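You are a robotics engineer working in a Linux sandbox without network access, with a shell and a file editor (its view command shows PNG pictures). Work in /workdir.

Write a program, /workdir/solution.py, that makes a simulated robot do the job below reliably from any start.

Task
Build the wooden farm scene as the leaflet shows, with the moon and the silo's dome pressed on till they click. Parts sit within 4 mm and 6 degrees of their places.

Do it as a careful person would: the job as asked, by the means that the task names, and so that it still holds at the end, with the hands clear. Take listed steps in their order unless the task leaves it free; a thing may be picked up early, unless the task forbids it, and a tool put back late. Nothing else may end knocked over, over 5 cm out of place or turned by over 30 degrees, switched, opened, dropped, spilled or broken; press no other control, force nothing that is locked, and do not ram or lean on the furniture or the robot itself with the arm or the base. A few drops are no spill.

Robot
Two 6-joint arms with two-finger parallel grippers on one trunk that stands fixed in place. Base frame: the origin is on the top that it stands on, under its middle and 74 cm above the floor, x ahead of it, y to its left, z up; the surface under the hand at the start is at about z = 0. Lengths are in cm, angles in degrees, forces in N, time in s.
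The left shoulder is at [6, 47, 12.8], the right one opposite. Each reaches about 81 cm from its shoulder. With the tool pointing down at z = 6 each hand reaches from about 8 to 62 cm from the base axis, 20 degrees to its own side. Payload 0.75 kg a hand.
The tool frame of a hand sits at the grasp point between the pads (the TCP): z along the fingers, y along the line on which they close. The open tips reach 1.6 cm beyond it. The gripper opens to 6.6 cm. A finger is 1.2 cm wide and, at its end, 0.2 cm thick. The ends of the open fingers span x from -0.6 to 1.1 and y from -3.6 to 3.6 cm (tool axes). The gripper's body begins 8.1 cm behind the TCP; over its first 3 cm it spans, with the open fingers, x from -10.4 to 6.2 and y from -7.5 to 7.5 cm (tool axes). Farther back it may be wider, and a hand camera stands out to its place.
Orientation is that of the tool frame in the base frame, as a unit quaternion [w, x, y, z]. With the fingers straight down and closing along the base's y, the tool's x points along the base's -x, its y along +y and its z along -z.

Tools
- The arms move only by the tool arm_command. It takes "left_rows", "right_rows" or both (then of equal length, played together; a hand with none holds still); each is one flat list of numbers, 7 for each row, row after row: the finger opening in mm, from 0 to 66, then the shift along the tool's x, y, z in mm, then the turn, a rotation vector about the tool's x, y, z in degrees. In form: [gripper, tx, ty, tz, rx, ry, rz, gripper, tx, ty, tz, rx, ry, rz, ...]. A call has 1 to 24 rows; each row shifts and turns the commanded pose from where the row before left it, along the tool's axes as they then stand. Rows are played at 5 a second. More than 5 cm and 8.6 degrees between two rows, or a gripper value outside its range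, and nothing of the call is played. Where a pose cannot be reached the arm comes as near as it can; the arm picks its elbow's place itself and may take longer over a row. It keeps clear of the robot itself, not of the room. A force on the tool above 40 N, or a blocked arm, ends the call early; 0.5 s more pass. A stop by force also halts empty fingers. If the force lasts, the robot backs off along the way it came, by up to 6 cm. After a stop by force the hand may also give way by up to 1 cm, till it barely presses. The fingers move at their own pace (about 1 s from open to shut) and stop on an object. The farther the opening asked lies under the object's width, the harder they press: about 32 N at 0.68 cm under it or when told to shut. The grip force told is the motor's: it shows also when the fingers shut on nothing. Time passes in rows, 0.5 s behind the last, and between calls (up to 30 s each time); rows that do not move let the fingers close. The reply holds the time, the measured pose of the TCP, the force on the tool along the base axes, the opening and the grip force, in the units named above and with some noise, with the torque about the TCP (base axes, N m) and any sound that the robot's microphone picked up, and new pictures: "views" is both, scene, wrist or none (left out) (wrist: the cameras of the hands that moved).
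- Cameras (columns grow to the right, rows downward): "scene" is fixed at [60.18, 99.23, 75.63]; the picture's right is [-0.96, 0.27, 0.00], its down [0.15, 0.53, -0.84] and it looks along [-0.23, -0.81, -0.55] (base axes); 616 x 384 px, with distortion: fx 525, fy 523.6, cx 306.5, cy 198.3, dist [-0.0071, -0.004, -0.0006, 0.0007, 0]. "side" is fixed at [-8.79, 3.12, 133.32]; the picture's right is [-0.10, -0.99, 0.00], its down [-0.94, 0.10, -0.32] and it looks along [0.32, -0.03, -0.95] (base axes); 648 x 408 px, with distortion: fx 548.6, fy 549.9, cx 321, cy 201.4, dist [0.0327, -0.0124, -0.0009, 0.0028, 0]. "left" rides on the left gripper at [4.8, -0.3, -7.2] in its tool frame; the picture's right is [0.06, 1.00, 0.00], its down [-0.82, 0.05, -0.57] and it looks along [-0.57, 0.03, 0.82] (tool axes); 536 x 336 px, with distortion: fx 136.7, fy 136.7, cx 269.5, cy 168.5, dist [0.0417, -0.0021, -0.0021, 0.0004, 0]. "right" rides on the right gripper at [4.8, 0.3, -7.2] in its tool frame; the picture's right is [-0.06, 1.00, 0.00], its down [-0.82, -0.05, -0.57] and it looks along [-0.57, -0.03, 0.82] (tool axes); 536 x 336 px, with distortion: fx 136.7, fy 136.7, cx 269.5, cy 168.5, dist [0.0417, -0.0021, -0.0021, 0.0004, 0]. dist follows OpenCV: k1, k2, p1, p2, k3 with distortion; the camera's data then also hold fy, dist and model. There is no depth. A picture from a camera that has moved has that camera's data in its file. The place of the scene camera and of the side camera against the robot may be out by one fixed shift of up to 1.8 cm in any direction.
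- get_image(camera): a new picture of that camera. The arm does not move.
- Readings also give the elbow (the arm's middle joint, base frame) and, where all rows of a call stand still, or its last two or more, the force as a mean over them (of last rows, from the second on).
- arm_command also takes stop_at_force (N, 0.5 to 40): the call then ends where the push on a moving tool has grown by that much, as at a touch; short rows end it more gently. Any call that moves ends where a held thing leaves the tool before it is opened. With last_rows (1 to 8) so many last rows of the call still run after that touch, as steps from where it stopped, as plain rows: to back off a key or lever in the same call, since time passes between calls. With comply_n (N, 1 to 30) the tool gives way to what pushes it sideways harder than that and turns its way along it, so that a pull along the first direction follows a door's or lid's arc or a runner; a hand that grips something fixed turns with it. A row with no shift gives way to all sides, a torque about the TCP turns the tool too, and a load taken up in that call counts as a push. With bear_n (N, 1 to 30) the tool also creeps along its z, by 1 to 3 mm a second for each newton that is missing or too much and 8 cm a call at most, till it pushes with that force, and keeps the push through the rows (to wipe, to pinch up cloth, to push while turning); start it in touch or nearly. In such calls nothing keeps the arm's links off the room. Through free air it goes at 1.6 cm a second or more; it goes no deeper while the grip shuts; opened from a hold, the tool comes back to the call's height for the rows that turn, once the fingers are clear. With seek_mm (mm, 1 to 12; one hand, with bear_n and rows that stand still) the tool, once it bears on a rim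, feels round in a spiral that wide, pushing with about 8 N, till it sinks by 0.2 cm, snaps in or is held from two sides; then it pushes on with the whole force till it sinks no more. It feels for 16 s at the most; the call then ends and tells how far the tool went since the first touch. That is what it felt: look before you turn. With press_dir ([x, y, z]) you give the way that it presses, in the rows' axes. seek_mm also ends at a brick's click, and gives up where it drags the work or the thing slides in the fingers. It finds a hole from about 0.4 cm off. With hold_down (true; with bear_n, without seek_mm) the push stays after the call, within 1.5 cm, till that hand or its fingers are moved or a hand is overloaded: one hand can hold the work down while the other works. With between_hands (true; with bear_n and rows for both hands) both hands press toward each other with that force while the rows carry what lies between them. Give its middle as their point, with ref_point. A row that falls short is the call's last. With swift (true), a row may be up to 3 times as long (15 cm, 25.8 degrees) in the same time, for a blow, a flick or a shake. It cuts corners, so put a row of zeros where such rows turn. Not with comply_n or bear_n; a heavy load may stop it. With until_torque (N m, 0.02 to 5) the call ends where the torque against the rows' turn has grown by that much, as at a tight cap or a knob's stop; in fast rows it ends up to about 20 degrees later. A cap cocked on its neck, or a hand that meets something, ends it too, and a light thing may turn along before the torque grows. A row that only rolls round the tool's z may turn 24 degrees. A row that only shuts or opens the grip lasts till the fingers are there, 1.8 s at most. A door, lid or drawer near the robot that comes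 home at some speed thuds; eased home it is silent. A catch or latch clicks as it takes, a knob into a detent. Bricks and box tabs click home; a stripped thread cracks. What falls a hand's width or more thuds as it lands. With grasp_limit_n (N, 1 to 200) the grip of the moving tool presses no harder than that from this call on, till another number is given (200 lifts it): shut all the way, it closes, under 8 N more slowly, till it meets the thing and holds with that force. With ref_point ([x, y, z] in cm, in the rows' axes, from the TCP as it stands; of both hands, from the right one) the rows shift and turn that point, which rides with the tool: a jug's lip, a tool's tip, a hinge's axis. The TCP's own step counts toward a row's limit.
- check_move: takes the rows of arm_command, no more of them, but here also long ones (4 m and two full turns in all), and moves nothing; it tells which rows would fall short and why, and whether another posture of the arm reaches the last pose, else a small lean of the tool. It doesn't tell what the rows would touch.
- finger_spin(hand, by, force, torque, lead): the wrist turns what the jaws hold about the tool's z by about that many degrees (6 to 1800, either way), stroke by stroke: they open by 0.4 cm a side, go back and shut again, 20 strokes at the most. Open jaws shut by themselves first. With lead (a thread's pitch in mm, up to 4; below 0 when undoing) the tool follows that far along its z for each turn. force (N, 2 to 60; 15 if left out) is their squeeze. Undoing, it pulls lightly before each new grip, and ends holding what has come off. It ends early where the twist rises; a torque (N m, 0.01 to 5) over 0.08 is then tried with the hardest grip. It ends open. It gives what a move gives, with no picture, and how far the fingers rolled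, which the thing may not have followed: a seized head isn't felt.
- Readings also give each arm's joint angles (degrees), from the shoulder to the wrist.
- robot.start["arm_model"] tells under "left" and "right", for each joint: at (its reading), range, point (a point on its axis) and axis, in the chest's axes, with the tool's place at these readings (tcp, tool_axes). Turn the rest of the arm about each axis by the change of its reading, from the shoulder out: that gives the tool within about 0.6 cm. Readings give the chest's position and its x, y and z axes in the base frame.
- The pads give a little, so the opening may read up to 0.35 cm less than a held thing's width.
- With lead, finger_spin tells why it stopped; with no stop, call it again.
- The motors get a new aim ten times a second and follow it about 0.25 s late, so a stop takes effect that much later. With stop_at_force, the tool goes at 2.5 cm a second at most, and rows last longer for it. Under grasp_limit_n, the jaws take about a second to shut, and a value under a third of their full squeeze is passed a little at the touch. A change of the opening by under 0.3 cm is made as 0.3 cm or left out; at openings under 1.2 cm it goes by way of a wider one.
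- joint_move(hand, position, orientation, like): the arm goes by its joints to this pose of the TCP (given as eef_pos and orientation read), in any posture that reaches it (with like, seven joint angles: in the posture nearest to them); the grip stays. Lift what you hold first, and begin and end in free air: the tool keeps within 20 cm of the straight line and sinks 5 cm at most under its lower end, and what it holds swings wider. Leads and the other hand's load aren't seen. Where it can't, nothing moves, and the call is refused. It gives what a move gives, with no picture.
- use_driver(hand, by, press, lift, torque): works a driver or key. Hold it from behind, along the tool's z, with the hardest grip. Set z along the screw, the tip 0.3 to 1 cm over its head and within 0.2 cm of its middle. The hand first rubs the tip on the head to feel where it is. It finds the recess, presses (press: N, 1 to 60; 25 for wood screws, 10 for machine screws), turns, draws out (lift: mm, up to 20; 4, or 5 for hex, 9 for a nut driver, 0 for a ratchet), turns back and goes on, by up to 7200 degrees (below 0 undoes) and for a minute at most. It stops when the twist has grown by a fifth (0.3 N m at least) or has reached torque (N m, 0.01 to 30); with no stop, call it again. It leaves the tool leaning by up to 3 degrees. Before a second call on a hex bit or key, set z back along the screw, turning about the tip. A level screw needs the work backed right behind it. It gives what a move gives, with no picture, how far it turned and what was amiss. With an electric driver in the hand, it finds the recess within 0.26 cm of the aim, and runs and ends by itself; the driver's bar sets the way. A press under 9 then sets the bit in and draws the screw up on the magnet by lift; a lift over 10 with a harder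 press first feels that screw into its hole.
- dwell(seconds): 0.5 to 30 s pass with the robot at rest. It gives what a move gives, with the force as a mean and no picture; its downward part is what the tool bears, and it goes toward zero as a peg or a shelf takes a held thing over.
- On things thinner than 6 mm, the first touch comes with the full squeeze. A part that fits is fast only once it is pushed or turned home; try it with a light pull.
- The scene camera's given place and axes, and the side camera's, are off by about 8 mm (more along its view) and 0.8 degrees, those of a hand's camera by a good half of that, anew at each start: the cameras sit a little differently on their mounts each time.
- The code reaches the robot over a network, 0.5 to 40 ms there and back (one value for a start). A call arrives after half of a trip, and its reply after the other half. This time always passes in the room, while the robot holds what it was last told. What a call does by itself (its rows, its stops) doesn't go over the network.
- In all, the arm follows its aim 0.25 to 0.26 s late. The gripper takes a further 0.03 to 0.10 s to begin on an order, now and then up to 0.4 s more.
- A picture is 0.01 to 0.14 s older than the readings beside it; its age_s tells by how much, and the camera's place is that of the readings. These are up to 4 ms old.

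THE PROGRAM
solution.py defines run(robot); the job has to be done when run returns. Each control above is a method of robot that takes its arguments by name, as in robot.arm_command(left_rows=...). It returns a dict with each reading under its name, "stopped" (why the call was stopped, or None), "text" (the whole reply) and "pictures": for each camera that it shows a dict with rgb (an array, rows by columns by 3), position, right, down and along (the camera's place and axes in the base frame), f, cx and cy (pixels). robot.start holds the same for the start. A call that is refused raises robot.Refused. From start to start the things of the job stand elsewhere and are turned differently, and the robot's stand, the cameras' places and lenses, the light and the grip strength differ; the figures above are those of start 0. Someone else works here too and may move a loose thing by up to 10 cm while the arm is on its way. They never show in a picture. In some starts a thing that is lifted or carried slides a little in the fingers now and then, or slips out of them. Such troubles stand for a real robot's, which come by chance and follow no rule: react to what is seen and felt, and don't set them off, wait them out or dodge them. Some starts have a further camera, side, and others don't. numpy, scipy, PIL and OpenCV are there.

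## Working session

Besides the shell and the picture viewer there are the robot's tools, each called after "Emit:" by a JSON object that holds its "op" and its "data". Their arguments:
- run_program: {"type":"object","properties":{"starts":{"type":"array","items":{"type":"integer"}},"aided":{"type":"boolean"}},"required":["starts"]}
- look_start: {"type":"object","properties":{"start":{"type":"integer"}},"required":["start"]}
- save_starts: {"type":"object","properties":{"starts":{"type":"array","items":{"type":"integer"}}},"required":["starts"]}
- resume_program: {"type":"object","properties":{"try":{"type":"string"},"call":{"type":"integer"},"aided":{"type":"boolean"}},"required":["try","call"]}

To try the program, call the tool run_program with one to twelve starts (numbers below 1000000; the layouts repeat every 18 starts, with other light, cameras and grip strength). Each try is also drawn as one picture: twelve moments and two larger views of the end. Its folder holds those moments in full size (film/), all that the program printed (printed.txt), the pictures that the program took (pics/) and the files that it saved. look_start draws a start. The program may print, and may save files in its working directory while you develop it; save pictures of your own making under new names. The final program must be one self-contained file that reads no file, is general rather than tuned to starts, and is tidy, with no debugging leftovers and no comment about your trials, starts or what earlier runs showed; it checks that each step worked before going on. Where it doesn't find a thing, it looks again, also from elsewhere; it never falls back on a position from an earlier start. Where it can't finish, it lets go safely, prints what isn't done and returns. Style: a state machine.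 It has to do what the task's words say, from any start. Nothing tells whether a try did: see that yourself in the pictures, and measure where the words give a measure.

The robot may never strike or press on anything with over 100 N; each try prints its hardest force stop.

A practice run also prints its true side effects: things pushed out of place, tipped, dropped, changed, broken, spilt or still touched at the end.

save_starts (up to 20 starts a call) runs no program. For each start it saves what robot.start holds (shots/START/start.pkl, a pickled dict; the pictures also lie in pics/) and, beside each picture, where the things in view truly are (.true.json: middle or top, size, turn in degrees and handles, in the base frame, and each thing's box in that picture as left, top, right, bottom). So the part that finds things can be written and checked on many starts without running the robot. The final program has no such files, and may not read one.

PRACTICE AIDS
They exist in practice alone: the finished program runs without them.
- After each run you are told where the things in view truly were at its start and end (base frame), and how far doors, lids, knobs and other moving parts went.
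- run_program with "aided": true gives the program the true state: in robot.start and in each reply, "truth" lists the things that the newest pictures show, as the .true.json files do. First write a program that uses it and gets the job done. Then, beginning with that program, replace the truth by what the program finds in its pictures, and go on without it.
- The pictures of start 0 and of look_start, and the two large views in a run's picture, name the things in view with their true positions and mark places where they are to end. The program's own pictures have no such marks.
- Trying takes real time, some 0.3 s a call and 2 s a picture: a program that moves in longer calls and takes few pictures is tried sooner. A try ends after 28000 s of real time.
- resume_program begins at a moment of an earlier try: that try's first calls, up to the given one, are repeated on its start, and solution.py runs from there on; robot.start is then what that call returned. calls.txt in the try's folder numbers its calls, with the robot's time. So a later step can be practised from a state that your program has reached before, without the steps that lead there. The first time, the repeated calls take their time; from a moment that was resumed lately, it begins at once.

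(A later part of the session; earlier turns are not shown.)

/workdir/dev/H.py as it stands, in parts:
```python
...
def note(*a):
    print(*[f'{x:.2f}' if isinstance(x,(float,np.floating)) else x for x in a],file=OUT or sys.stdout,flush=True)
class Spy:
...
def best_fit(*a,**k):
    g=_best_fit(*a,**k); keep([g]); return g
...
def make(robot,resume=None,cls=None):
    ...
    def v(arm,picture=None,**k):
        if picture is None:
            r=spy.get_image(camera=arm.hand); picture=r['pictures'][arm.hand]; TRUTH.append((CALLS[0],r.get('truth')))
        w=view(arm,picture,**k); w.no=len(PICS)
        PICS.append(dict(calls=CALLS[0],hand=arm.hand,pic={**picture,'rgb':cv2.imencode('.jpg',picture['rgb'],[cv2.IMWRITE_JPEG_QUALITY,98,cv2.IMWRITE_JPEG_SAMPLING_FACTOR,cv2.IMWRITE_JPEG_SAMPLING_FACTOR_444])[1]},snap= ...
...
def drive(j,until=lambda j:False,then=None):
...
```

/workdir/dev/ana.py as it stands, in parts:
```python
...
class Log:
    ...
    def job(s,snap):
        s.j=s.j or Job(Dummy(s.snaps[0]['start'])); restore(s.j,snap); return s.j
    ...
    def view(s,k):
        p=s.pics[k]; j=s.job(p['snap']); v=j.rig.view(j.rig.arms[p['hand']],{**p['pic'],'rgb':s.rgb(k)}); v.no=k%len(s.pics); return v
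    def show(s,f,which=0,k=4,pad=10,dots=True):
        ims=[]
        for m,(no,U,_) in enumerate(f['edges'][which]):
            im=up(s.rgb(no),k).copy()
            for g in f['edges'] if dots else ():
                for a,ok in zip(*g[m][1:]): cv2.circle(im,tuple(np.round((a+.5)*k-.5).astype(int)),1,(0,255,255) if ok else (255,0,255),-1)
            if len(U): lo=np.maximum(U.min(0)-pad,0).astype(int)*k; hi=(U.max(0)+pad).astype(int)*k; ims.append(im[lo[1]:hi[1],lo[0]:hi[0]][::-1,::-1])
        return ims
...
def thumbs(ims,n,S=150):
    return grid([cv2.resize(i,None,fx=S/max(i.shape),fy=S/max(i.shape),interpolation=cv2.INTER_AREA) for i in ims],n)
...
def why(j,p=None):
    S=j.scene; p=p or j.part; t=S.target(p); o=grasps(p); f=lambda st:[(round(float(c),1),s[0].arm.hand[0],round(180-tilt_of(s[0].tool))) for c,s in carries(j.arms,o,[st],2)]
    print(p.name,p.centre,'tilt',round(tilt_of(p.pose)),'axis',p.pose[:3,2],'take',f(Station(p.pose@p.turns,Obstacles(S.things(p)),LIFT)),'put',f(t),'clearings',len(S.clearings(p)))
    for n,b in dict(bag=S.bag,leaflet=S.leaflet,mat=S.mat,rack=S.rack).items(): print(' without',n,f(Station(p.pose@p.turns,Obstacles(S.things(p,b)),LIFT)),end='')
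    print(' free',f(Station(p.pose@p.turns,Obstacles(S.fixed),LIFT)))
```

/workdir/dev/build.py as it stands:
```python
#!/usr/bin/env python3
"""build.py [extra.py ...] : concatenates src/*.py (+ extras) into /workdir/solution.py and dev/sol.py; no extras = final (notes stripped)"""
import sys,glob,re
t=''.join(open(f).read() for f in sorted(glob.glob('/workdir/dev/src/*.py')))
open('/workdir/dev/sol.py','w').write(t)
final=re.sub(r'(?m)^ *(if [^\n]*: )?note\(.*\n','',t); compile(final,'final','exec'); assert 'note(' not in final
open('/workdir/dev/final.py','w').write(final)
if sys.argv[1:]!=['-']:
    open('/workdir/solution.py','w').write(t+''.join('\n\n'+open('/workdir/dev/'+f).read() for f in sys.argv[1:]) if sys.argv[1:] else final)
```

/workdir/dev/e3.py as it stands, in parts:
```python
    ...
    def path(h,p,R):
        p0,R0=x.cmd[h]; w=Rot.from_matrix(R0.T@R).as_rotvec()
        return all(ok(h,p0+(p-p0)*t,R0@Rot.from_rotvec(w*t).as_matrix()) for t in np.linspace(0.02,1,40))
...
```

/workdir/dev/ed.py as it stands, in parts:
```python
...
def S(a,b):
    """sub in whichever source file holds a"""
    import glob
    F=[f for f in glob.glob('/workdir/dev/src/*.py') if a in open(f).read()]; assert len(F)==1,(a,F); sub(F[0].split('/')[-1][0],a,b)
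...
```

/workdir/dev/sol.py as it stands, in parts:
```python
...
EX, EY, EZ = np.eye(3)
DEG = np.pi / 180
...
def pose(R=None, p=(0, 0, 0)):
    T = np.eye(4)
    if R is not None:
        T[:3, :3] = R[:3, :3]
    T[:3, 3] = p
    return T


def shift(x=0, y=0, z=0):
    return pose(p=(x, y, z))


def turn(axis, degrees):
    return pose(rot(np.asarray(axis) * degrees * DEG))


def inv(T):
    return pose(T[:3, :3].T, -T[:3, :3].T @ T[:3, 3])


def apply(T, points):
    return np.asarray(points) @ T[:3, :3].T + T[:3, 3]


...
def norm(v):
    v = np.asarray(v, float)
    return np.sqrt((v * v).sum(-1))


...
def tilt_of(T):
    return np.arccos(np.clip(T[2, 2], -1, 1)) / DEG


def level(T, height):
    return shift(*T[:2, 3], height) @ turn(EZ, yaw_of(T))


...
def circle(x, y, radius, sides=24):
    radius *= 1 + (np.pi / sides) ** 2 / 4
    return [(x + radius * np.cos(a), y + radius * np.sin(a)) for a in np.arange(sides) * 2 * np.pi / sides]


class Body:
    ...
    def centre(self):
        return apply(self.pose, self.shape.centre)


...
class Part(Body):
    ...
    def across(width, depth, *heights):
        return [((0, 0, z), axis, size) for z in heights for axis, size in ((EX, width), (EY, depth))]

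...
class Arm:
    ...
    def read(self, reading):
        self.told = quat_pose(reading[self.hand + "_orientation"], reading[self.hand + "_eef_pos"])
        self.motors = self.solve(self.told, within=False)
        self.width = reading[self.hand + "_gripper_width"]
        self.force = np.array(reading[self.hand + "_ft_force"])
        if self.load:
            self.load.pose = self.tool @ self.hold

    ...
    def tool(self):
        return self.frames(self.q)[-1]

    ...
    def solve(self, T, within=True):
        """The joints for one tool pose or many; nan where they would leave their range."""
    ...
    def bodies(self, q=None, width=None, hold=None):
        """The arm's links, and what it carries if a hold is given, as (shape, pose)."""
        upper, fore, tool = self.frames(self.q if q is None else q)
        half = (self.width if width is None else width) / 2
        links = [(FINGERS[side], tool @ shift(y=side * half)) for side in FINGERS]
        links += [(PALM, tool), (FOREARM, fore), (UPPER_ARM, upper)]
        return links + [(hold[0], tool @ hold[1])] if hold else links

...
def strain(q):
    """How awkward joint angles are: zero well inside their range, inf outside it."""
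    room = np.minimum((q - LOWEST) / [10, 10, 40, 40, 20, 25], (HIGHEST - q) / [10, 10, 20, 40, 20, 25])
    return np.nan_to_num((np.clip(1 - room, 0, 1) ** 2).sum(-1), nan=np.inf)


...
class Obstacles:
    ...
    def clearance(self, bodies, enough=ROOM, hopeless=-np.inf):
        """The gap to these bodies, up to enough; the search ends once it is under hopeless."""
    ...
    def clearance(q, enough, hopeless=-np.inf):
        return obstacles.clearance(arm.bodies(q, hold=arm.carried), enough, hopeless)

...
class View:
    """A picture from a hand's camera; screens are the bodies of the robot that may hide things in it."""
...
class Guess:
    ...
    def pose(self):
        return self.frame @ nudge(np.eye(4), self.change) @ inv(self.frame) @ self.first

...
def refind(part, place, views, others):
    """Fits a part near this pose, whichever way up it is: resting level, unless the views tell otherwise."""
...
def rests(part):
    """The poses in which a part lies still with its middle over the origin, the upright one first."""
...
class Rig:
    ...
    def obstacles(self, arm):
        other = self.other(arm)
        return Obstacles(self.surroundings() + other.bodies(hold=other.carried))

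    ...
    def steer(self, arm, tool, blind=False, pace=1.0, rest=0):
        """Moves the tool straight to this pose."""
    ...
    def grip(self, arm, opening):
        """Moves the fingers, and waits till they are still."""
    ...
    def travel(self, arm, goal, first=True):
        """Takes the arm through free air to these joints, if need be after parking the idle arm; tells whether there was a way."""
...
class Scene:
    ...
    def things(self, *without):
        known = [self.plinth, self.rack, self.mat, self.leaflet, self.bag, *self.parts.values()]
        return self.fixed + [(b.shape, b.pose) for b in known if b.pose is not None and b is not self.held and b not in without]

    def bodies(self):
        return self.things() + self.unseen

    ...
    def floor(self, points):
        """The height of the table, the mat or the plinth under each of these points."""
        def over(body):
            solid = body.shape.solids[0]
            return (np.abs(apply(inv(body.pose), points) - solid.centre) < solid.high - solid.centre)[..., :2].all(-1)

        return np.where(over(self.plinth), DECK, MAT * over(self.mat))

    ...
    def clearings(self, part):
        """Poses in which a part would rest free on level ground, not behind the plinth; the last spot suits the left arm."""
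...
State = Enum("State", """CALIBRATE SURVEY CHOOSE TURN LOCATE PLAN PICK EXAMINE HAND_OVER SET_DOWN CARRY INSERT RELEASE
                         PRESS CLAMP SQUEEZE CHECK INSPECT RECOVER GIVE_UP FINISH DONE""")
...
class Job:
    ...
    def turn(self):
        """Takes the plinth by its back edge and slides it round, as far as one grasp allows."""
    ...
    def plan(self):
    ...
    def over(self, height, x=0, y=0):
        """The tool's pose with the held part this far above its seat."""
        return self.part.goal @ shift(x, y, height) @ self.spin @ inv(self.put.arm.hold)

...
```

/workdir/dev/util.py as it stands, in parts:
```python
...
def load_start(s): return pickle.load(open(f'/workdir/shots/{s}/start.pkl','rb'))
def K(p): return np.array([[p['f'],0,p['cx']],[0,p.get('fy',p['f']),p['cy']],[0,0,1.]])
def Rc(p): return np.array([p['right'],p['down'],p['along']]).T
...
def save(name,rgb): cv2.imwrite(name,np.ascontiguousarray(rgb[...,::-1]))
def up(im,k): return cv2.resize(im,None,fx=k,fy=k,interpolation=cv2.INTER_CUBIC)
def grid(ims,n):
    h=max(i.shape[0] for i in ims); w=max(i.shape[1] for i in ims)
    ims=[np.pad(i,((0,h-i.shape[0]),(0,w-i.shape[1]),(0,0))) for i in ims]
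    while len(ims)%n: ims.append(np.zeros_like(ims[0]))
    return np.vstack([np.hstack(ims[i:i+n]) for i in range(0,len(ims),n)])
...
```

```bash
cd /workdir/dev; ./w 053 0 300 | grep -i "moon\|located" | head -14; sed -n '/def source/,/def shut_in/p;/def target/,/def source/p' src/g_scene.py | head -40; sed -n '1,/^class Arm/p' src/c_arm.py; cat > t1.py <<'E'
from ana import *
L=Log('053')
j=L.job([s for s in L.snaps if s['state']=='PLAN' and s['part']=='moon'][0]); why(j)
E
python3 t1.py
```

```text
found moon 0.72 11 [21.63 -42.29 -0.14] 7
located 0.85 [0.03 -0.03 -0.04 -0.12 0.09 -0.1]
== LOCATE moon call 181
located 0.75 [0.02 0.07 0.41 23.67 -0.96 4.01]
== PLAN moon call 192
== PICK moon call 192
== CARRY moon call 210
== CLAMP moon call 215
== SQUEEZE moon call 240
== CHECK moon call 258
    def source(self, part, things):
        """The resting part amid these things, with the ground at the height at which the part was measured."""
        ground = self.fixed[0][0], self.mat.shape
        rise = distance(apply(part.pose, part.shape.corners), [thing for thing in things if thing[0] in ground]).min()
        things = [(shape, shift(z=min(rise, 0.4) * (shape in ground)) @ T) for shape, T in things]
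        return Station(part.pose @ part.turns, Obstacles(things), LIFT)

    def target(self, part):
    def target(self, part):
        """The part's seat, amid the things as they will stand when its turn has come."""
        """The part's seat, amid the things as they will stand when its turn has come."""
        earlier = [p for p in itertools.takewhile(lambda p: p is not part, self.parts.values()) if not p.seated]
        earlier = [p for p in itertools.takewhile(lambda p: p is not part, self.parts.values()) if not p.seated]
        obstacles = Obstacles(self.things(part, *earlier) + [(p.shape, p.goal) for p in earlier])
        obstacles = Obstacles(self.things(part, *earlier) + [(p.shape, p.goal) for p in earlier])
        return Station(part.goal @ part.turns, obstacles, part.goal[:3, 2] * (part.depth + 1.5))
        return Station(part.goal @ part.turns, obstacles, part.goal[:3, 2] * (part.depth + 1.5))


    def shut_in(self, part, arms):
    def shut_in(self, part, arms):
        """Whether the sky, once it stands, would make this part hard to take."""
        x, y, _ = apply(inv(self.plinth.pose), part.centre)
        if part.name in SLOTS or abs(x) > 18 or y < 8:
            return False
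        target = self.target(part)
        found = carries(arms, grasps(part), [self.source(part, target.obstacles.bodies), target])
        return not found or found[0][0] > (7 if part.name in HOLES else 4.5)

    def way(self, part, arms, target, early):
        """The best way to bring a part, resting or held, to the target or first aside; if early, only aside.

        Aside is a clearing, or for a board the other hand.
        """
        def each_pinch(station, most):
            return sum((carries([arm], [g for g in options if g.pinch is pinch], [station], most)
                        for arm in arms for pinch in part.pinches), [])

        options, obstacles = grasps(part), Obstacles(self.things(part))
        source, meetings = self.source(part, obstacles.bodies), MEETINGS @ shift(*-part.shape.centre)


# ---------------------------------------------------------------- the arms

UPPER, BEND, FORE, HAND = 30.585, 11.227, 30.0, 19.975
LOWEST, HIGHEST = np.array([-60, -70, 21, -165, 14, -165]), np.array([150, 64, 160, 165, 110, 165])
PARKED = np.array([15.0, -38, 118, 0, 85, 0])
WIDEST, TIP, PAD = 6.6, 1.6, shift(0.3, 0, 0.6)


def finger_shape(side):
    sections = ((-7.5, 0, 3.7, 2.85), (-4.8, 0.15, 5.5, 2.85), (0, 0.25, 2.1, 0.85), (TIP, 0.3, 1.1, 0.3))
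    rings = [[(*p, z) for p in rectangle(x, side * thick / 2, wide, thick)] for z, x, wide, thick in sections]
    return Shape().loft(rings[:3], "black").loft(rings[2:], "black").done(1)


FINGERS = {side: finger_shape(side) for side in (1, -1)}
PALM = (Shape().box(3.4, 14.9, -9.7, -7.45, "black").box(6, 8, -13, -7.45, "black")
        .box(4.4, 4.6, -12.5, -8.2, "black", (-8.2, 0)).box(4, 4, -13.5, -10.5, "black", (-5, 0))
        .box(3.2, 1.8, -9.3, -7.2, "black", (4.6, 0)).box(6.6, 7, -22.5, -13, "black").done(1))
FOREARM = Shape().box(6.5, 8, -3, FORE + 2, "black").done(2)
UPPER_ARM = Shape().box(9, 10, 9, UPPER + 3, "black", (-2, 0)).done(2)


class Arm:
moon [ 21.65 -42.15   0.87] tilt 17 axis [-0.02 -0.29  0.96] take [(2.9, 'r', 29), (2.9, 'r', 14)] put [(2.4, 'r', 90), (2.5, 'l', 40)] clearings 120
 without bag [(2.9, 'r', 29), (2.9, 'r', 14)] without leaflet [(2.9, 'r', 29), (2.9, 'r', 14)] without mat [(2.6, 'r', 29), (2.9, 'r', 29)] without rack [(2.9, 'r', 29), (2.9, 'r', 14)] free [(2.5, 'r', 29), (2.5, 'r', 38)]
```

```bash
cd /workdir/dev; ./w 053 181 300; ls ../runs/052_start130/pics | grep png | tail -36 | tr '\n' ' '; cat > t1.py <<'E'
from ana import *
L=Log('053')
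seen={}
for f in L.fits:
    if f['part']=='moon': seen[f['calls']]=f
print([(c,f['by']) for c,f in seen.items()])
ims=[]
for f in seen.values(): ims+=L.show(f,dots=False,pad=16)
ims+=L.show(seen[192],pad=16)
save('o.png',thumbs(ims,6,180))
E
python3 t1.py
```

```text
== CHOOSE sky call 181
== LOCATE moon call 181
located 0.75 [0.02 0.07 0.41 23.67 -0.96 4.01]
== PLAN moon call 192
plan right right False 4.53 (0, 0, 0.85)
== PICK moon call 192
again 0.74 47.24 60.00 [-0.05 0. 0.04 0.28 0.07 0.53]
grip 3.30 [0.05 -0. 0.05 0.16 0.14 0.13]
== CARRY moon call 210
== CLAMP moon call 215
in hand 0.75 82.75 [-0.16 -0. -0.02 0.57 0.93 -0.16]
measure 0.72 [0.02 0. -0.1 0.25 0.68 -0.07] 0.87 [0.1 0.06 0.06 -0.17 -0.08 -0.12]
hop [0.01 -0.03 0.1] 2.20
== SQUEEZE moon call 240
clamped 1.72
== CHECK moon call 258
measure 0.77 [-0.02 -0.13 -0.16 0.48 2.5 -0.45] 0.82 [0.12 0.07 -0.12 0.22 0.07 -0.15]
CHECK 0.77 [0. -0.06 0.03] 0.04 2.74
124_right.png 128_right.png 134_left.png 137_left.png 142_left.png 164_left.png 165_right.png 182_left.png 183_right.png 192_left.png 193_right.png 201_right.png 204_right.png 209_right.png 228_left.png 229_right.png 234_right.png 237_right.png 238_left.png 240_right.png 243_right.png 246_right.png 247_left.png 248_right.png 252_right.png 255_right.png 256_left.png 257_right.png 260_right.png 263_right.png 264_left.png 265_right.png 269_right.png 272_right.png 273_left.png 274_right.png [(192, '<genexpr>'), (197, 'seize'), (219, 'measure'), (260, 'measure')]
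```

View /workdir/dev/o.png

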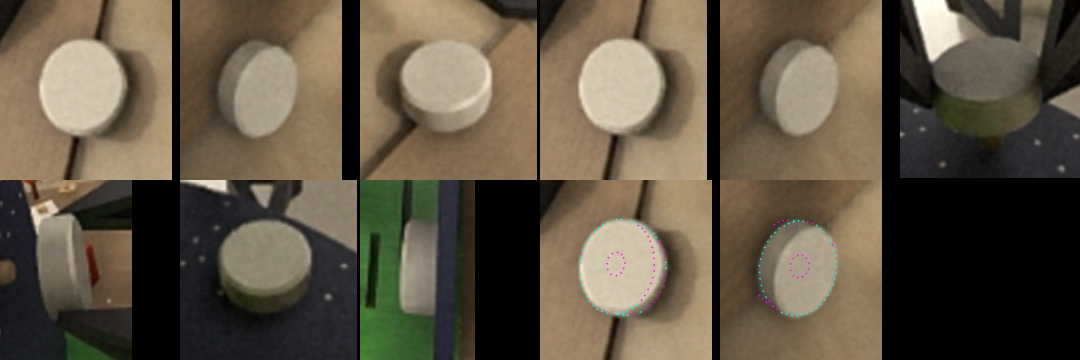

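```bash
cd /workdir/dev; python3 - <<'E'
from util import *
d='/workdir/runs/052_start130/pics/'; ims=[]
for n in('201_right','204_right','209_right','229_right','234_right','237_right'):
    p=json.load(open(d+n+'.json')); im=cv2.imread(d+n+'.png')
    if n=='201_right': print(p)
    c=p.get('camera',p) if isinstance(p.get('camera'),dict) else p
    l=Rc(c).T@(np.array([21.65,-42.15,.87])-c['position']); u=cv2.projectPoints(l[None],np.zeros(3),np.zeros(3),K(c),np.array(c['dist'],float))[0].ravel()
    ims.append(up(cv2.getRectSubPix(im,(90,90),tuple(u)),3)[::-1,::-1]); print(n,np.round(c['position'],1),np.round(c['along'],2))
cv2.imwrite('o.png',grid(ims,3))
E
sed -n '180,206p' ../runs/052_start130/calls.txt | cut -c1-100 | tr '\n' ';'
```

```text
{'position': [19.79, -50.26, 15.01], 'right': [-0.2783, 0.8531, 0.4415], 'down': [0.8225, -0.0258, 0.5682], 'along': [0.496, 0.5212, -0.6945], 'f': 136.7, 'cx': 269.5, 'cy': 168.5, 'fy': 136.7, 'dist': [0.0417, -0.0021, -0.0021, 0.0004, 0], 'model': 'radial', 'age_s': 0.028}
201_right [ 19.8 -50.3  15. ] [ 0.5   0.52 -0.69]
204_right [ 14.4 -34.2  13.1] [ 0.78 -0.19 -0.6 ]
209_right [ 28.2 -43.2  13.4] [-0.71  0.13 -0.69]
229_right [ 28.3 -43.4  13.6] [-0.7   0.13 -0.7 ]
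234_right [ 19.8 -49.9  15.5] [ 0.5   0.52 -0.69]
237_right [ 15.2 -37.7  15.4] [ 0.74 -0.03 -0.67]
180 308.1 s arm_command;181 309.0 s arm_command;182 309.7 s arm_command;183 310.4 s arm_command;184 311.1 s arm_command;185 312.6 s arm_command;186 313.5 s arm_command;187 314.2 s arm_command;188 315.4 s arm_command;189 316.3 s arm_command;190 317.2 s arm_command;191 318.1 s arm_command;192 319.0 s arm_command;193 319.9 s arm_command;194 321.1 s arm_command;195 321.1 s get_image;196 321.1 s get_image;197 325.9 s arm_command;198 327.6 s arm_command;199 329.5 s arm_command;200 330.4 s arm_command;201 330.4 s get_image;202 333.9 s arm_command;203 335.4 s arm_command;204 335.4 s get_image;205 338.9 s get_image;206 338.9 s get_image;
```

View /workdir/dev/o.png

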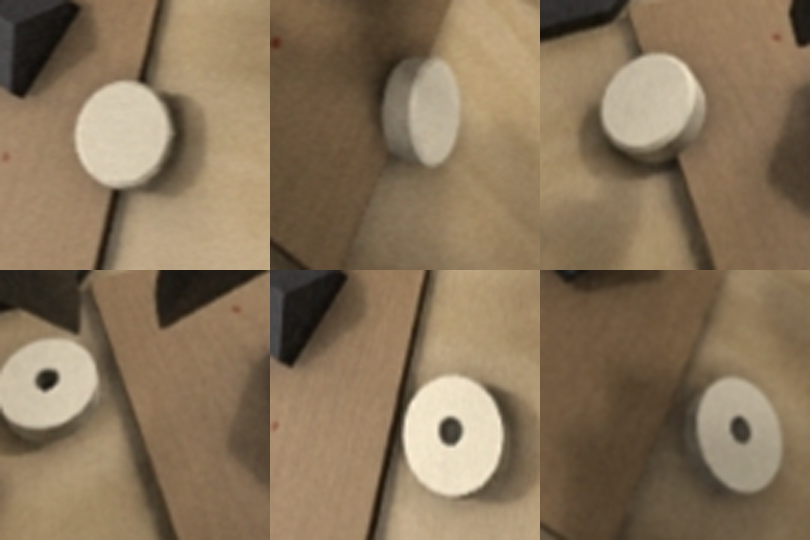

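```bash
cd /workdir/dev; sed -n '/^class Arm/,/^def strain/p' src/c_arm.py; sed -n '/def view/,/def /p' src/e_rig.py
```

```text
class Arm:
    """One arm. Its joints q are the true ones: what the motors read, plus offsets found with its camera.

    aim is what the motors are told, drag is the part of it that friction takes up,
    and meant is where that aim would put the joints if the hand touched nothing.
    """

    def __init__(self, hand, reading):
        self.hand = hand
        side = 1 if hand == "right" else -1
        self.shoulder = np.array([6, -47 * side, reading["chest position"][2]])
        self.signs = np.array([side, 1, 1, side, 1, side])
        self.offsets, self.mount = np.zeros(6), None
        self.load = self.grasp = self.hold = None
        self.read(reading)
        self.aim, self.meant, self.drag, self.opening = self.q, self.q, np.zeros(6), WIDEST

    def read(self, reading):
        self.told = quat_pose(reading[self.hand + "_orientation"], reading[self.hand + "_eef_pos"])
        self.motors = self.solve(self.told, within=False)
        self.width = reading[self.hand + "_gripper_width"]
        self.force = np.array(reading[self.hand + "_ft_force"])
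        if self.load:
            self.load.pose = self.tool @ self.hold

    @property
    def q(self):
        return self.motors + self.offsets

    @property
    def tool(self):
        return self.frames(self.q)[-1]

    @property
    def lag(self):
        """How far the tool is kept from where it is meant to be."""
        return self.frames(self.meant)[-1][:3, 3] - self.tool[:3, 3]

    @property
    def friction(self):
        """The degrees by which each motor's aim has to lead before the joint moves."""
        reach = norm((apply(self.tool, -HAND * EZ) - self.shoulder)[:2])
        return np.array([0.08, 0.015 * reach, 0.38, 0.13, 0.18, 0.13])

    def take_aim(self, aim):
        self.aim, self.drag = aim, np.clip(self.drag + aim - self.aim, -self.friction, self.friction)

    def frames(self, q):
        """The poses of the upper arm, the forearm and the tool."""
        a = q * self.signs
        waist = shift(*self.shoulder) @ turn(EZ, a[0])
        upper = waist @ turn(EY, a[1] + BEND)
        fore = upper @ shift(z=UPPER) @ turn(EY, a[2] - BEND)
        return upper, fore, fore @ shift(z=FORE) @ turn(EZ, a[3]) @ turn(EY, a[4]) @ turn(EZ, a[5]) @ shift(z=HAND)

    def solve(self, T, within=True):
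        """The joints for one tool pose or many; nan where they would leave their range."""
        x, y, z = np.moveaxis(T[..., :3, 3] - HAND * T[..., :3, 2] - self.shoulder, -1, 0)
        elbow = np.arccos(np.clip((x * x + y * y + z * z - UPPER ** 2 - FORE ** 2) / (2 * UPPER * FORE), -1, 1))
        waist = np.arctan2(y, x)
        lean = np.arctan2(np.hypot(x, y), z) - np.arctan2(FORE * np.sin(elbow), UPPER + FORE * np.cos(elbow))
        cw, sw, cp, sp = (f(a)[..., None] for a in (waist, lean + elbow) for f in (np.cos, np.sin))
        outward, v = cw * T[..., 0, :3] + sw * T[..., 1, :3], cw * T[..., 1, :3] - sw * T[..., 0, :3]
        u, w = cp * outward - sp * T[..., 2, :3], sp * outward + cp * T[..., 2, :3]
        q = np.stack([waist, lean - BEND * DEG, elbow + BEND * DEG, np.arctan2(v[..., 2], u[..., 2]),
                      np.arccos(np.clip(w[..., 2], -1, 1)), np.arctan2(w[..., 1], -w[..., 0])], -1) / DEG * self.signs
        return np.where(((q > LOWEST) & (q < HIGHEST)).all(-1)[..., None], q, np.nan) if within else q

    def reaches(self, T):
        """Whether the tool can take these poses if the joints may go a little past the range that plans keep to."""
        q = self.solve(T, within=False)
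        return (q > LOWEST - 6).all() and (q < HIGHEST + 6).all()

    def nimble(self, point):
        """The joint changes that shift this point of the hand by a cm along each axis, sparing the joints that stick."""
        own = inv(self.tool) @ shift(*point)
        rates = np.array([gap(self.frames(self.q + d)[-1] @ own, shift(*point)) for d in 0.1 * np.eye(6)]).T / 0.1
        terms = np.vstack([rates[:3] / 0.02, rates[3:] / [[DEG], [DEG], [0.4 * DEG]], np.diag([0.5, 25, 6, 0.5, 0.5, 0.5])])
        return np.linalg.pinv(terms)[:, :3] / 0.02

    def bodies(self, q=None, width=None, hold=None):
        """The arm's links, and what it carries if a hold is given, as (shape, pose)."""
        upper, fore, tool = self.frames(self.q if q is None else q)
        half = (self.width if width is None else width) / 2
        links = [(FINGERS[side], tool @ shift(y=side * half)) for side in FINGERS]
        links += [(PALM, tool), (FOREARM, fore), (UPPER_ARM, upper)]
        return links + [(hold[0], tool @ hold[1])] if hold else links

    @property
    def parked(self):
        return np.abs(self.q - PARKED).max() < 6

    @property
    def holding(self):
        return abs(self.width - self.grasp.width + 0.1) < 0.35

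    @property
    def carried(self):
        return (self.load.shape, self.hold) if self.load else None


def strain(q):
    def view(self, arm, picture=None):
        picture = picture or self.robot.get_image(camera=arm.hand)["pictures"][arm.hand]
        screens = arm.bodies()[:2] + self.other(arm).bodies()
        return View(picture, arm.tool @ arm.mount, screens, arm.tint)

    def face(self, arm, target, way, distance, roll=None, shown=None, also=(), room=3.0):
```

```bash
cd /workdir/dev; cat >> ana.py <<'E'
def borrowed(L,path):
    """a View for a picture of a final-build run, with the calibration of harness log L of the same start"""
    hand=path.split('_')[-1]; c=json.load(open(path+'.json')); cam=lambda p:pose(Rc(p),p['position'])
    p=[p for p in L.pics if p['hand']==hand][-1]; j=L.job(p['snap']); a=j.rig.arms[hand]
    a.motors=a.solve(cam(c)@inv(inv(a.told)@cam(p['pic'])),within=False); a.width=6.6
    rgb=cv2.imread(path+'.png')[...,::-1]; v=View({**c,'rgb':rgb},a.tool@a.mount,a.bodies()[:2],a.tint); v.rgb=rgb; return v
def overlay(g,k=4,pad=10):
    ims=[]
    for e in g.edges:
        im=up(np.ascontiguousarray(e.view.rgb),k); U=e.at+e.across*(e.miss-e.left)[:,None]
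        for a,ok in zip(U,(e.weight>.3)&(abs(e.left)<.8)): cv2.circle(im,tuple(np.round((a+.5)*k-.5).astype(int)),1,(0,255,255) if ok else (255,0,255),-1)
        lo=np.maximum(U.min(0)-pad,0).astype(int)*k; hi=(U.max(0)+pad).astype(int)*k; ims.append(im[lo[1]:hi[1],lo[0]:hi[0]][::-1,::-1])
    return ims
E
cat > t1.py <<'E'
from ana import *
L=Log('053'); d='/workdir/runs/052_start130/pics/'
V={n:borrowed(L,d+f'{n}_right') for n in(201,204,209,234,237)}
j=L.job([s for s in L.snaps if s['state']=='LOCATE' and s['part']=='moon'][0]); p=j.part; o=j.scene.things(p); ims=[]
print(p.centre,p.pose[:3,2])
for start in (p.pose,level(p.pose,0),level(p.pose,.6)):
    g=refind(p,start,[V[201],V[204]],o); print(g.quality,apply(g.pose,p.shape.centre),g.pose[:3,2]); ims+=overlay(g)
g=refind(p,shift(22.3,-44.3,0),[V[234],V[237]],o); print(g.quality,apply(g.pose,p.shape.centre),g.pose[:3,2])
p.pose=g.pose; why(j)
save('o.png',thumbs(ims,6,170))
E
python3 t1.py
```

```text
[ 21.63 -42.21   0.46] [-0.01  0.12  0.99]
0.5707365109991497 [ 21.58 -42.06   0.82] [-0. -0.  1.]
0.6739031502310956 [ 21.61 -42.18   0.91] [-0.03 -0.3   0.95]
0.6888910083802606 [ 21.61 -42.18   0.91] [-0.04 -0.3   0.95]
0.7766558616241307 [ 21.1  -44.43   0.51] [-0. -0. -1.]
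moon [ 21.1  -44.43   0.51] tilt 180 axis [-0. -0. -1.] take [] put [(2.4, 'r', 90), (2.5, 'l', 40)] clearings 360
 without bag [] without leaflet [] without mat [] without rack [] free []
```

View /workdir/dev/o.png

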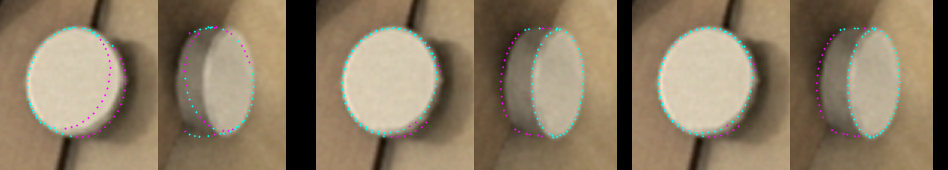

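```bash
cd /workdir/dev; cat > rp.py <<'E'
"""is there a way for each part from each resting pose?"""
from ana import *
import sys,time
L=Log(sys.argv[1]); rs=np.random.default_rng(1)
for name in sys.argv[2:]:
    snap=[s for s in L.snaps if s['state']=='PLAN' and s['part']==name][-1]
    snap=[s for s in L.snaps if s['state']=='PLAN' and s['part']==name and not s['held']][-1]
    j=L.job(snap); p=j.part
    for rest in rests(p):
        out=[]; t=time.time()
        for spot in ((21,-44.4),(30,-25),(45,-22),(17,-5),(40,-38)):
            j=L.job(snap); j.setbacks.clear()
            for q in j.parts.values():
                if q is not p and not q.seated and norm(q.centre[:2]-spot)<9: q.pose=None
            p.pose=shift(*spot,float(j.scene.floor(np.array([*spot,0.]))))@turn(EZ,rs.uniform(0,360))@rest
            try:
                import io,contextlib
                with contextlib.redirect_stdout(io.StringIO()): j.plan()
                w=j.way; out.append(f"{'A' if w.aside else ''}{'H' if w.between else ''}{w.cost:.0f}")
            except Setback as e: out.append('--')
        print(f'{name:12} tilt {tilt_of(rest):4.0f} ydown {rest[2,1]:5.2f}',*[f'{o:>5}' for o in out],f'{(time.time()-t)/5:.0f}s',flush=True)
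E
export OMP_NUM_THREADS=1 OPENBLAS_NUM_THREADS=1; (timeout 560 python3 rp.py 051_start119 moon dome silo "house roof" "autumn tree" > a.txt 2>&1 & timeout 560 python3 rp.py 051_start119 "barn roof" house barn "left fir" > b.txt 2>&1; wait); cat a.txt b.txt
```

```text
moon         tilt    0 ydown  0.00     5     4     4     4     4 2s
moon         tilt   90 ydown  0.00    A9     5     5     6     7 3s
moon         tilt  180 ydown  0.00    --    --    --    --    -- 3s
dome         tilt    0 ydown  0.00     3     3     3     2     2 1s
dome         tilt  167 ydown  0.00    --    --    --    --    -- 5s
silo         tilt    0 ydown  0.00     1     1     1     1     1 0s
silo         tilt   90 ydown  0.00    A8     3     3     2     4 1s
silo         tilt  180 ydown  0.00    A7    --    A7    --    A7 5s
house roof   tilt    0 ydown  0.00     2     2     2     2     2 0s
house roof   tilt   90 ydown  1.00    --    --    --    --    -- 1s
house roof   tilt   90 ydown -1.00    --    --    --    --    -- 1s
house roof   tilt  140 ydown  0.00    --    --    --    --    -- 4s
house roof   tilt  140 ydown  0.00    --    --    --    --    -- 3s
autumn tree  tilt    0 ydown  0.00     2     2     2     2     2 1s
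autumn tree  tilt   75 ydown  0.00     3     3     3     4     6 1s
autumn tree  tilt  125 ydown  0.00    A7    A7    A7    A7   A10 2s
autumn tree  tilt  153 ydown  0.00   A11    A8    A8    A8    -- 3s
autumn tree  tilt  180 ydown  0.00    --    A9    A9    A9    -- 4s
barn roof    tilt    0 ydown  0.00     3     3     3     2     3 0s
barn roof    tilt   90 ydown -1.00    --    --    --    --    -- 1s
barn roof    tilt   90 ydown  1.00    --    --    --    --    -- 1s
barn roof    tilt  160 ydown  0.00    --    --    --    --    -- 1s
barn roof    tilt  160 ydown  0.00    --    --    --    --    -- 1s
house        tilt    0 ydown  0.00     4     1     1     1    A4 0s
house        tilt   90 ydown  0.00    A5    H4    H5    H4    A6 3s
house        tilt   90 ydown -1.00     3     2     4    H5     3 1s
house        tilt   90 ydown  1.00    H7    H6    A5    A5    -- 3s
house        tilt   90 ydown  0.00    H4    A4    A6    H4    H4 2s
house        tilt  144 ydown -0.59    H6    H5    H5    H5    H6 2s
house        tilt  144 ydown  0.59    H5    H5    H5    H5    H5 1s
house        tilt  153 ydown  0.00    H6    H4    H4    H4    H4 2s
house        tilt  153 ydown  0.00    H6    H4    H4    H4    H4 1s
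house        tilt  180 ydown  0.00    H4    H4    H4    H4    H5 2s
barn         tilt    0 ydown  0.00     4     3     3     3    A5 1s
barn         tilt   90 ydown  0.00    A6    A5    H6    H6    A5 3s
barn         tilt   90 ydown -1.00    --     4     3     3    -- 1s
barn         tilt   90 ydown  1.00    H5    A5    H6    H6    -- 2s
barn         tilt   90 ydown  0.00    H8    A6    A7    H5    H6 2s
barn         tilt  148 ydown -0.52    H6    H5    H5    H5    H5 1s
barn         tilt  148 ydown  0.52    H5    H5    H5    H5    H5 1s
barn         tilt  158 ydown  0.00    H6    H5    H5    H5    H5 2s
barn         tilt  158 ydown  0.00    H6    H5    H5    H5    H6 2s
left fir     tilt    0 ydown  0.00     2     2     2     1     2 0s
left fir     tilt  102 ydown  0.00    A8     4     5     4     4 1s
left fir     tilt  180 ydown  0.00    A9    A9    A9    A9    A9 4s
```

```bash
cd /workdir/dev; cat > e1.py <<'E'
from ed import *
S('''        [((0, 0, z), EY, 3.4) for z in (0.65, 0.85)], "sky")''','''        [((0, 0, z), axis, 3.4) for z, axis in ((0.65, EY), (0.85, EY), (0.45, EX))], "sky")''')
S('''[((0, 0, 1.3), EY, 3.6)], "house")''','''[((0, 0, 1.3), EY, 3.6), ((0, 0, 0.5), EX, 4.8)], "house")''')
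S('''        [((0, 0, 0.7), EY, 2.9)], "silo")''','''        across(2.9, 2.9, 0.7), "silo")''')
S('''shift(z=3.6), 0.8, 2, [((0, 0, 1.4), EY, 4)], "barn")''','''shift(z=3.6), 0.8, 2,
        [((0, 0, 1.4), EY, 4), ((0, 0, 0.5), EX, 5.6)], "barn")''')
S('''    """The ways to hold a part. A board is held by its edges only as it has to be when it lies flat: with the very tips."""''',
'''    """The ways to hold a part.

    A board is held by its edges only as it has to be when it lies flat: with the very tips.
    For what goes onto another part, a pinch along its x is a makeshift that serves to turn it over.
    """''')
S('''        closings = (axis, -axis)''','''        makeshift = 2.5 * axis[0] * isinstance(part.carrier, Part)
        closings = (axis, -axis)''')
S('''(slant / 60) ** 2) + lever))''','''(slant / 60) ** 2) + lever + makeshift))''')
S('''        free = max(free, best_fit(views, part.shape, starts, spread, others), key=merit)''','''        middle = shift(*apply(free.pose, part.shape.centre))
        starts += [middle @ turn(axis, way * 15) @ inv(middle) @ free.pose for axis in (EX, EY) for way in (1, -1)]
        free = max(free, best_fit(views, part.shape, starts, spread, others), key=merit)''')
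E
python3 e1.py; python3 build.py -; python3 t1.py; export OMP_NUM_THREADS=1 OPENBLAS_NUM_THREADS=1; (timeout 560 python3 rp.py 051_start119 moon dome > a.txt 2>&1 & timeout 560 python3 rp.py 051_start119 "barn roof" "house roof" > b.txt 2>&1; wait); cat a.txt b.txt; sed -n '/DROP/,$p' H.py; cat r4.py
```

```text
[ 21.63 -42.21   0.46] [-0.01  0.12  0.99]
0.6598139688304095 [ 21.6  -42.18   0.95] [-0.03 -0.3   0.95]
0.6750712765431379 [ 21.6  -42.18   0.96] [-0.05 -0.32  0.94]
0.6947520282027787 [ 21.6  -42.2    0.97] [-0.05 -0.34  0.94]
0.7766558616241307 [ 21.1  -44.43   0.51] [-0. -0. -1.]
moon [ 21.1  -44.43   0.51] tilt 180 axis [-0. -0. -1.] take [(6.8, 'r', 27), (7.3, 'r', 36)] put [(2.4, 'r', 90), (2.5, 'l', 40)] clearings 360
 without bag [(6.8, 'r', 27), (7.1, 'r', 36)] without leaflet [(6.8, 'r', 27), (7.3, 'r', 36)] without mat [(6.6, 'r', 27), (6.6, 'r', 18)] without rack [(6.8, 'r', 27), (7.3, 'r', 36)] free [(6.5, 'r', 27), (6.6, 'r', 18)]
moon         tilt    0 ydown  0.00     5     4     4     4     4 2s
moon         tilt   90 ydown  0.00    A9     5     5     6     7 4s
moon         tilt  180 ydown  0.00   H10   H10   H10   H10   H10 4s
dome         tilt    0 ydown  0.00     3     3     3     2     2 1s
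dome         tilt  167 ydown  0.00    H8    H8    H8    H8    H8 6s
barn roof    tilt    0 ydown  0.00     3     3     3     2     3 0s
barn roof    tilt   90 ydown -1.00    H8     6     7     5     6 0s
barn roof    tilt   90 ydown  1.00    H7     5    H7     6    -- 1s
barn roof    tilt  160 ydown  0.00    H9    H8    H8    H8    H7 2s
barn roof    tilt  160 ydown  0.00    H8    H8    H8    H8    H8 2s
house roof   tilt    0 ydown  0.00    --     2     2     2     3 0s
house roof   tilt   90 ydown  1.00    --     4     5    H7     5 1s
house roof   tilt   90 ydown -1.00     8     4    H8    H7     5 2s
house roof   tilt  140 ydown  0.00   H10    H7    H7    H7    H7 1s
house roof   tilt  140 ydown  0.00    H7    H7    H7    H7    H7 1s
            if j.state in(State.CARRY,State.HAND_OVER) and j.part.name in globals().get('DROP',()):
                DROP.remove(j.part.name); a=j.take.arm; rs=np.random.default_rng(CALLS[0]); note('NB DROP',j.part.name)
                j.rig.steer(a,shift(-rs.random(),-4*rs.random()*np.sign(a.tool[1,3]),1)@a.tool); j.rig.grip(a,a.width+2); j.rig.steer(a,shift(z=3)@a.tool@shift(z=-3)); j.rig.grip(a,0); j.setbacks[j.part]+=1; j.state=State.RECOVER
            note(f'== {j.state.name} {j.part and j.part.name} call {CALLS[0]} cpu {time.process_time():.0f}'); j.step()
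        if then: then(j)
    except Exception: note(traceback.format_exc()[-900:])
    finally:
        for k in range(0,len(PICS),150): pickle.dump(PICS[k:k+150],open(f'log{k:04d}.pkl','wb'))
        pickle.dump(dict(fits=FITS,moves=MOVES,snaps=snaps,truth=TRUTH),open('log.pkl','wb'))
DROP=['ploughed hill','green hill','silo','tall fir','left fir','right fir','autumn tree','cow','left fence','right fence']
def run(robot):
    drive(make(robot,globals().get('RESUME')))
```

```bash
cd /workdir/dev; sed -n '/^def strain/,/^class Obst/p' src/c_arm.py; python3 -c "
from util import *
m=load_start(0)['arm_model']['right']; print([(j['range']) for j in m['joints']] if 'joints' in m else m.keys())"; cat > rq.py <<'E'
from ana import *
import sys,io,contextlib
L=Log('051_start119')
for name in sys.argv[1:]:
    snap=[s for s in L.snaps if s['state']=='PLAN' and s['part']==name and not s['held']][-1]
    for az in (15,50):
      for r in (13,15,17,19,21):
        out=[]
        for yaw in range(0,180,20):
            j=L.job(snap); j.setbacks.clear(); p=j.part; spot=np.array([6+r*np.cos(az*DEG),-47+r*np.sin(az*DEG)])
            for q in j.parts.values():
                if q is not p and not q.seated and norm(q.centre[:2]-spot)<9: q.pose=None
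            p.pose=shift(*spot,float(j.scene.floor(np.array([*spot,0.]))))@turn(EZ,yaw+az)
            try:
                with contextlib.redirect_stdout(io.StringIO()): j.plan()
                w=j.way; out.append(f"{'A' if w.aside else ''}{'H' if w.between else ''}{w.cost:.0f}")
            except Setback as e: out.append('--')
        print(f'{name:12} az {az} r {r}',*[f'{o:>5}' for o in out],flush=True)
E
export OMP_NUM_THREADS=1 OPENBLAS_NUM_THREADS=1; (timeout 560 python3 rq.py "house roof" > a.txt 2>&1 & timeout 560 python3 rq.py house > b.txt 2>&1; wait); cat a.txt b.txt
```

```text
def strain(q):
    """How awkward joint angles are: zero well inside their range, inf outside it."""
    room = np.minimum((q - LOWEST) / [10, 10, 40, 40, 20, 25], (HIGHEST - q) / [10, 10, 20, 40, 20, 25])
    return np.nan_to_num((np.clip(1 - room, 0, 1) ** 2).sum(-1), nan=np.inf)


# ---------------------------------------------------------------- keeping clear

REACH_PER_DEGREE = np.array([60, 55, 45, 22, 24, 11]) * DEG
ROOM = 2.5


class Obstacles:
dict_keys(['at', 'range', 'point', 'axis', 'slides', 'tcp', 'tool_axes'])
house roof   az 15 r 13     3    --    --    --    --    --    --    --     3
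house roof   az 15 r 15     2     2     3     5    --    --     3     3     2
house roof   az 15 r 17     2     2     2     2     4     7     2     2     2
house roof   az 15 r 19     2     2     2     2     2     2     2     2     2
house roof   az 15 r 21     2     2     2     2     2     2     2     2     2
house roof   az 50 r 13     3    --    --    --    --    --    --    --    --
house roof   az 50 r 15     2     2     3     5    --    --     4     2     2
house roof   az 50 r 17     2     2     2     2     4     4     2     2     2
house roof   az 50 r 19     2     2     2     2     2     3     2     2     2
house roof   az 50 r 21     2     2     2     2     2     2     2     2     2
house        az 15 r 13     3    --    --     4     2    --    --    --    A4
house        az 15 r 15     2     2     2     1     1     1     2     3    A4
house        az 15 r 17     2     2     2     1     1     1     1     1     2
house        az 15 r 19     2     1     1     1     1     1     1     1     1
house        az 15 r 21     1     1     1     2     1     1     1     1     1
house        az 50 r 13     3    --    --    --     2    --    --    --    --
house        az 50 r 15     2     2     2     2     1     1     2     3    A4
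house        az 50 r 17     2     2     1     1     1     1     1     1     2
house        az 50 r 19     2     2     1     1     1     1     1     1     1
house        az 50 r 21     1     1     1     1     1     1     1     1     1
```

```bash
cd /workdir/dev; python3 - <<'E'
s=open('H.py').read()
s=s.replace('''            note(f'== {j.state.name}''','''            if j.state is State.CARRY and j.part.name in globals().get('FLIP',()):
                FLIP.remove(j.part.name); flip(j)
            note(f'== {j.state.name}''')
s+='''
def flip(j):
    from scipy.spatial.transform import Rotation
    p=j.part; a=j.put.arm; rs=np.random.default_rng(CALLS[0]); gable='roof' in p.name and rs.random()<.5; O=j.rig.obstacles(a)
    Ts=np.array([pose(R) for R in Rotation.random(1500,random_state=CALLS[0]).as_matrix()])
    Ts=Ts[(abs(Ts[:,2,1])>.8) if gable else (Ts[:,2,2]<-.5)&(abs(Ts[:,2,1])<.3)]
    spots=np.unique(np.round([apply(T,p.shape.centre)*[1,1,0] for T in j.scene.clearings(p)],1),axis=0)
    for h,spot in itertools.product(range(3,18),spots):
        Q=a.solve(shift(*spot+h*EZ)@Ts@shift(*-p.shape.centre)@inv(a.hold))
        for q in Q[strain(Q)<1]:
            if O.clearance(a.bodies(q,None,a.carried),1)>=1 and j.rig.travel(a,q):
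                note('NB FLIP',p.name,gable,h,spot); j.taken_from=shift(*spot)
                j.rig.grip(a,6.6); j.rig.steer(a,a.tool@shift(z=-5)); j.rig.grip(a,0); j.setbacks[p]+=1; j.state=State.RECOVER; return
    note('NB noflip',p.name)
'''
open('H.py','w').write(s)
E
cat > r9.py <<'E'
FLIP=['moon','house roof','dome','barn roof']
def run(robot):
    drive(make(robot,globals().get('RESUME')),lambda j:j.parts['barn roof'].seated)
E
python3 build.py H.py r9.py
```

```text
(no output)
```

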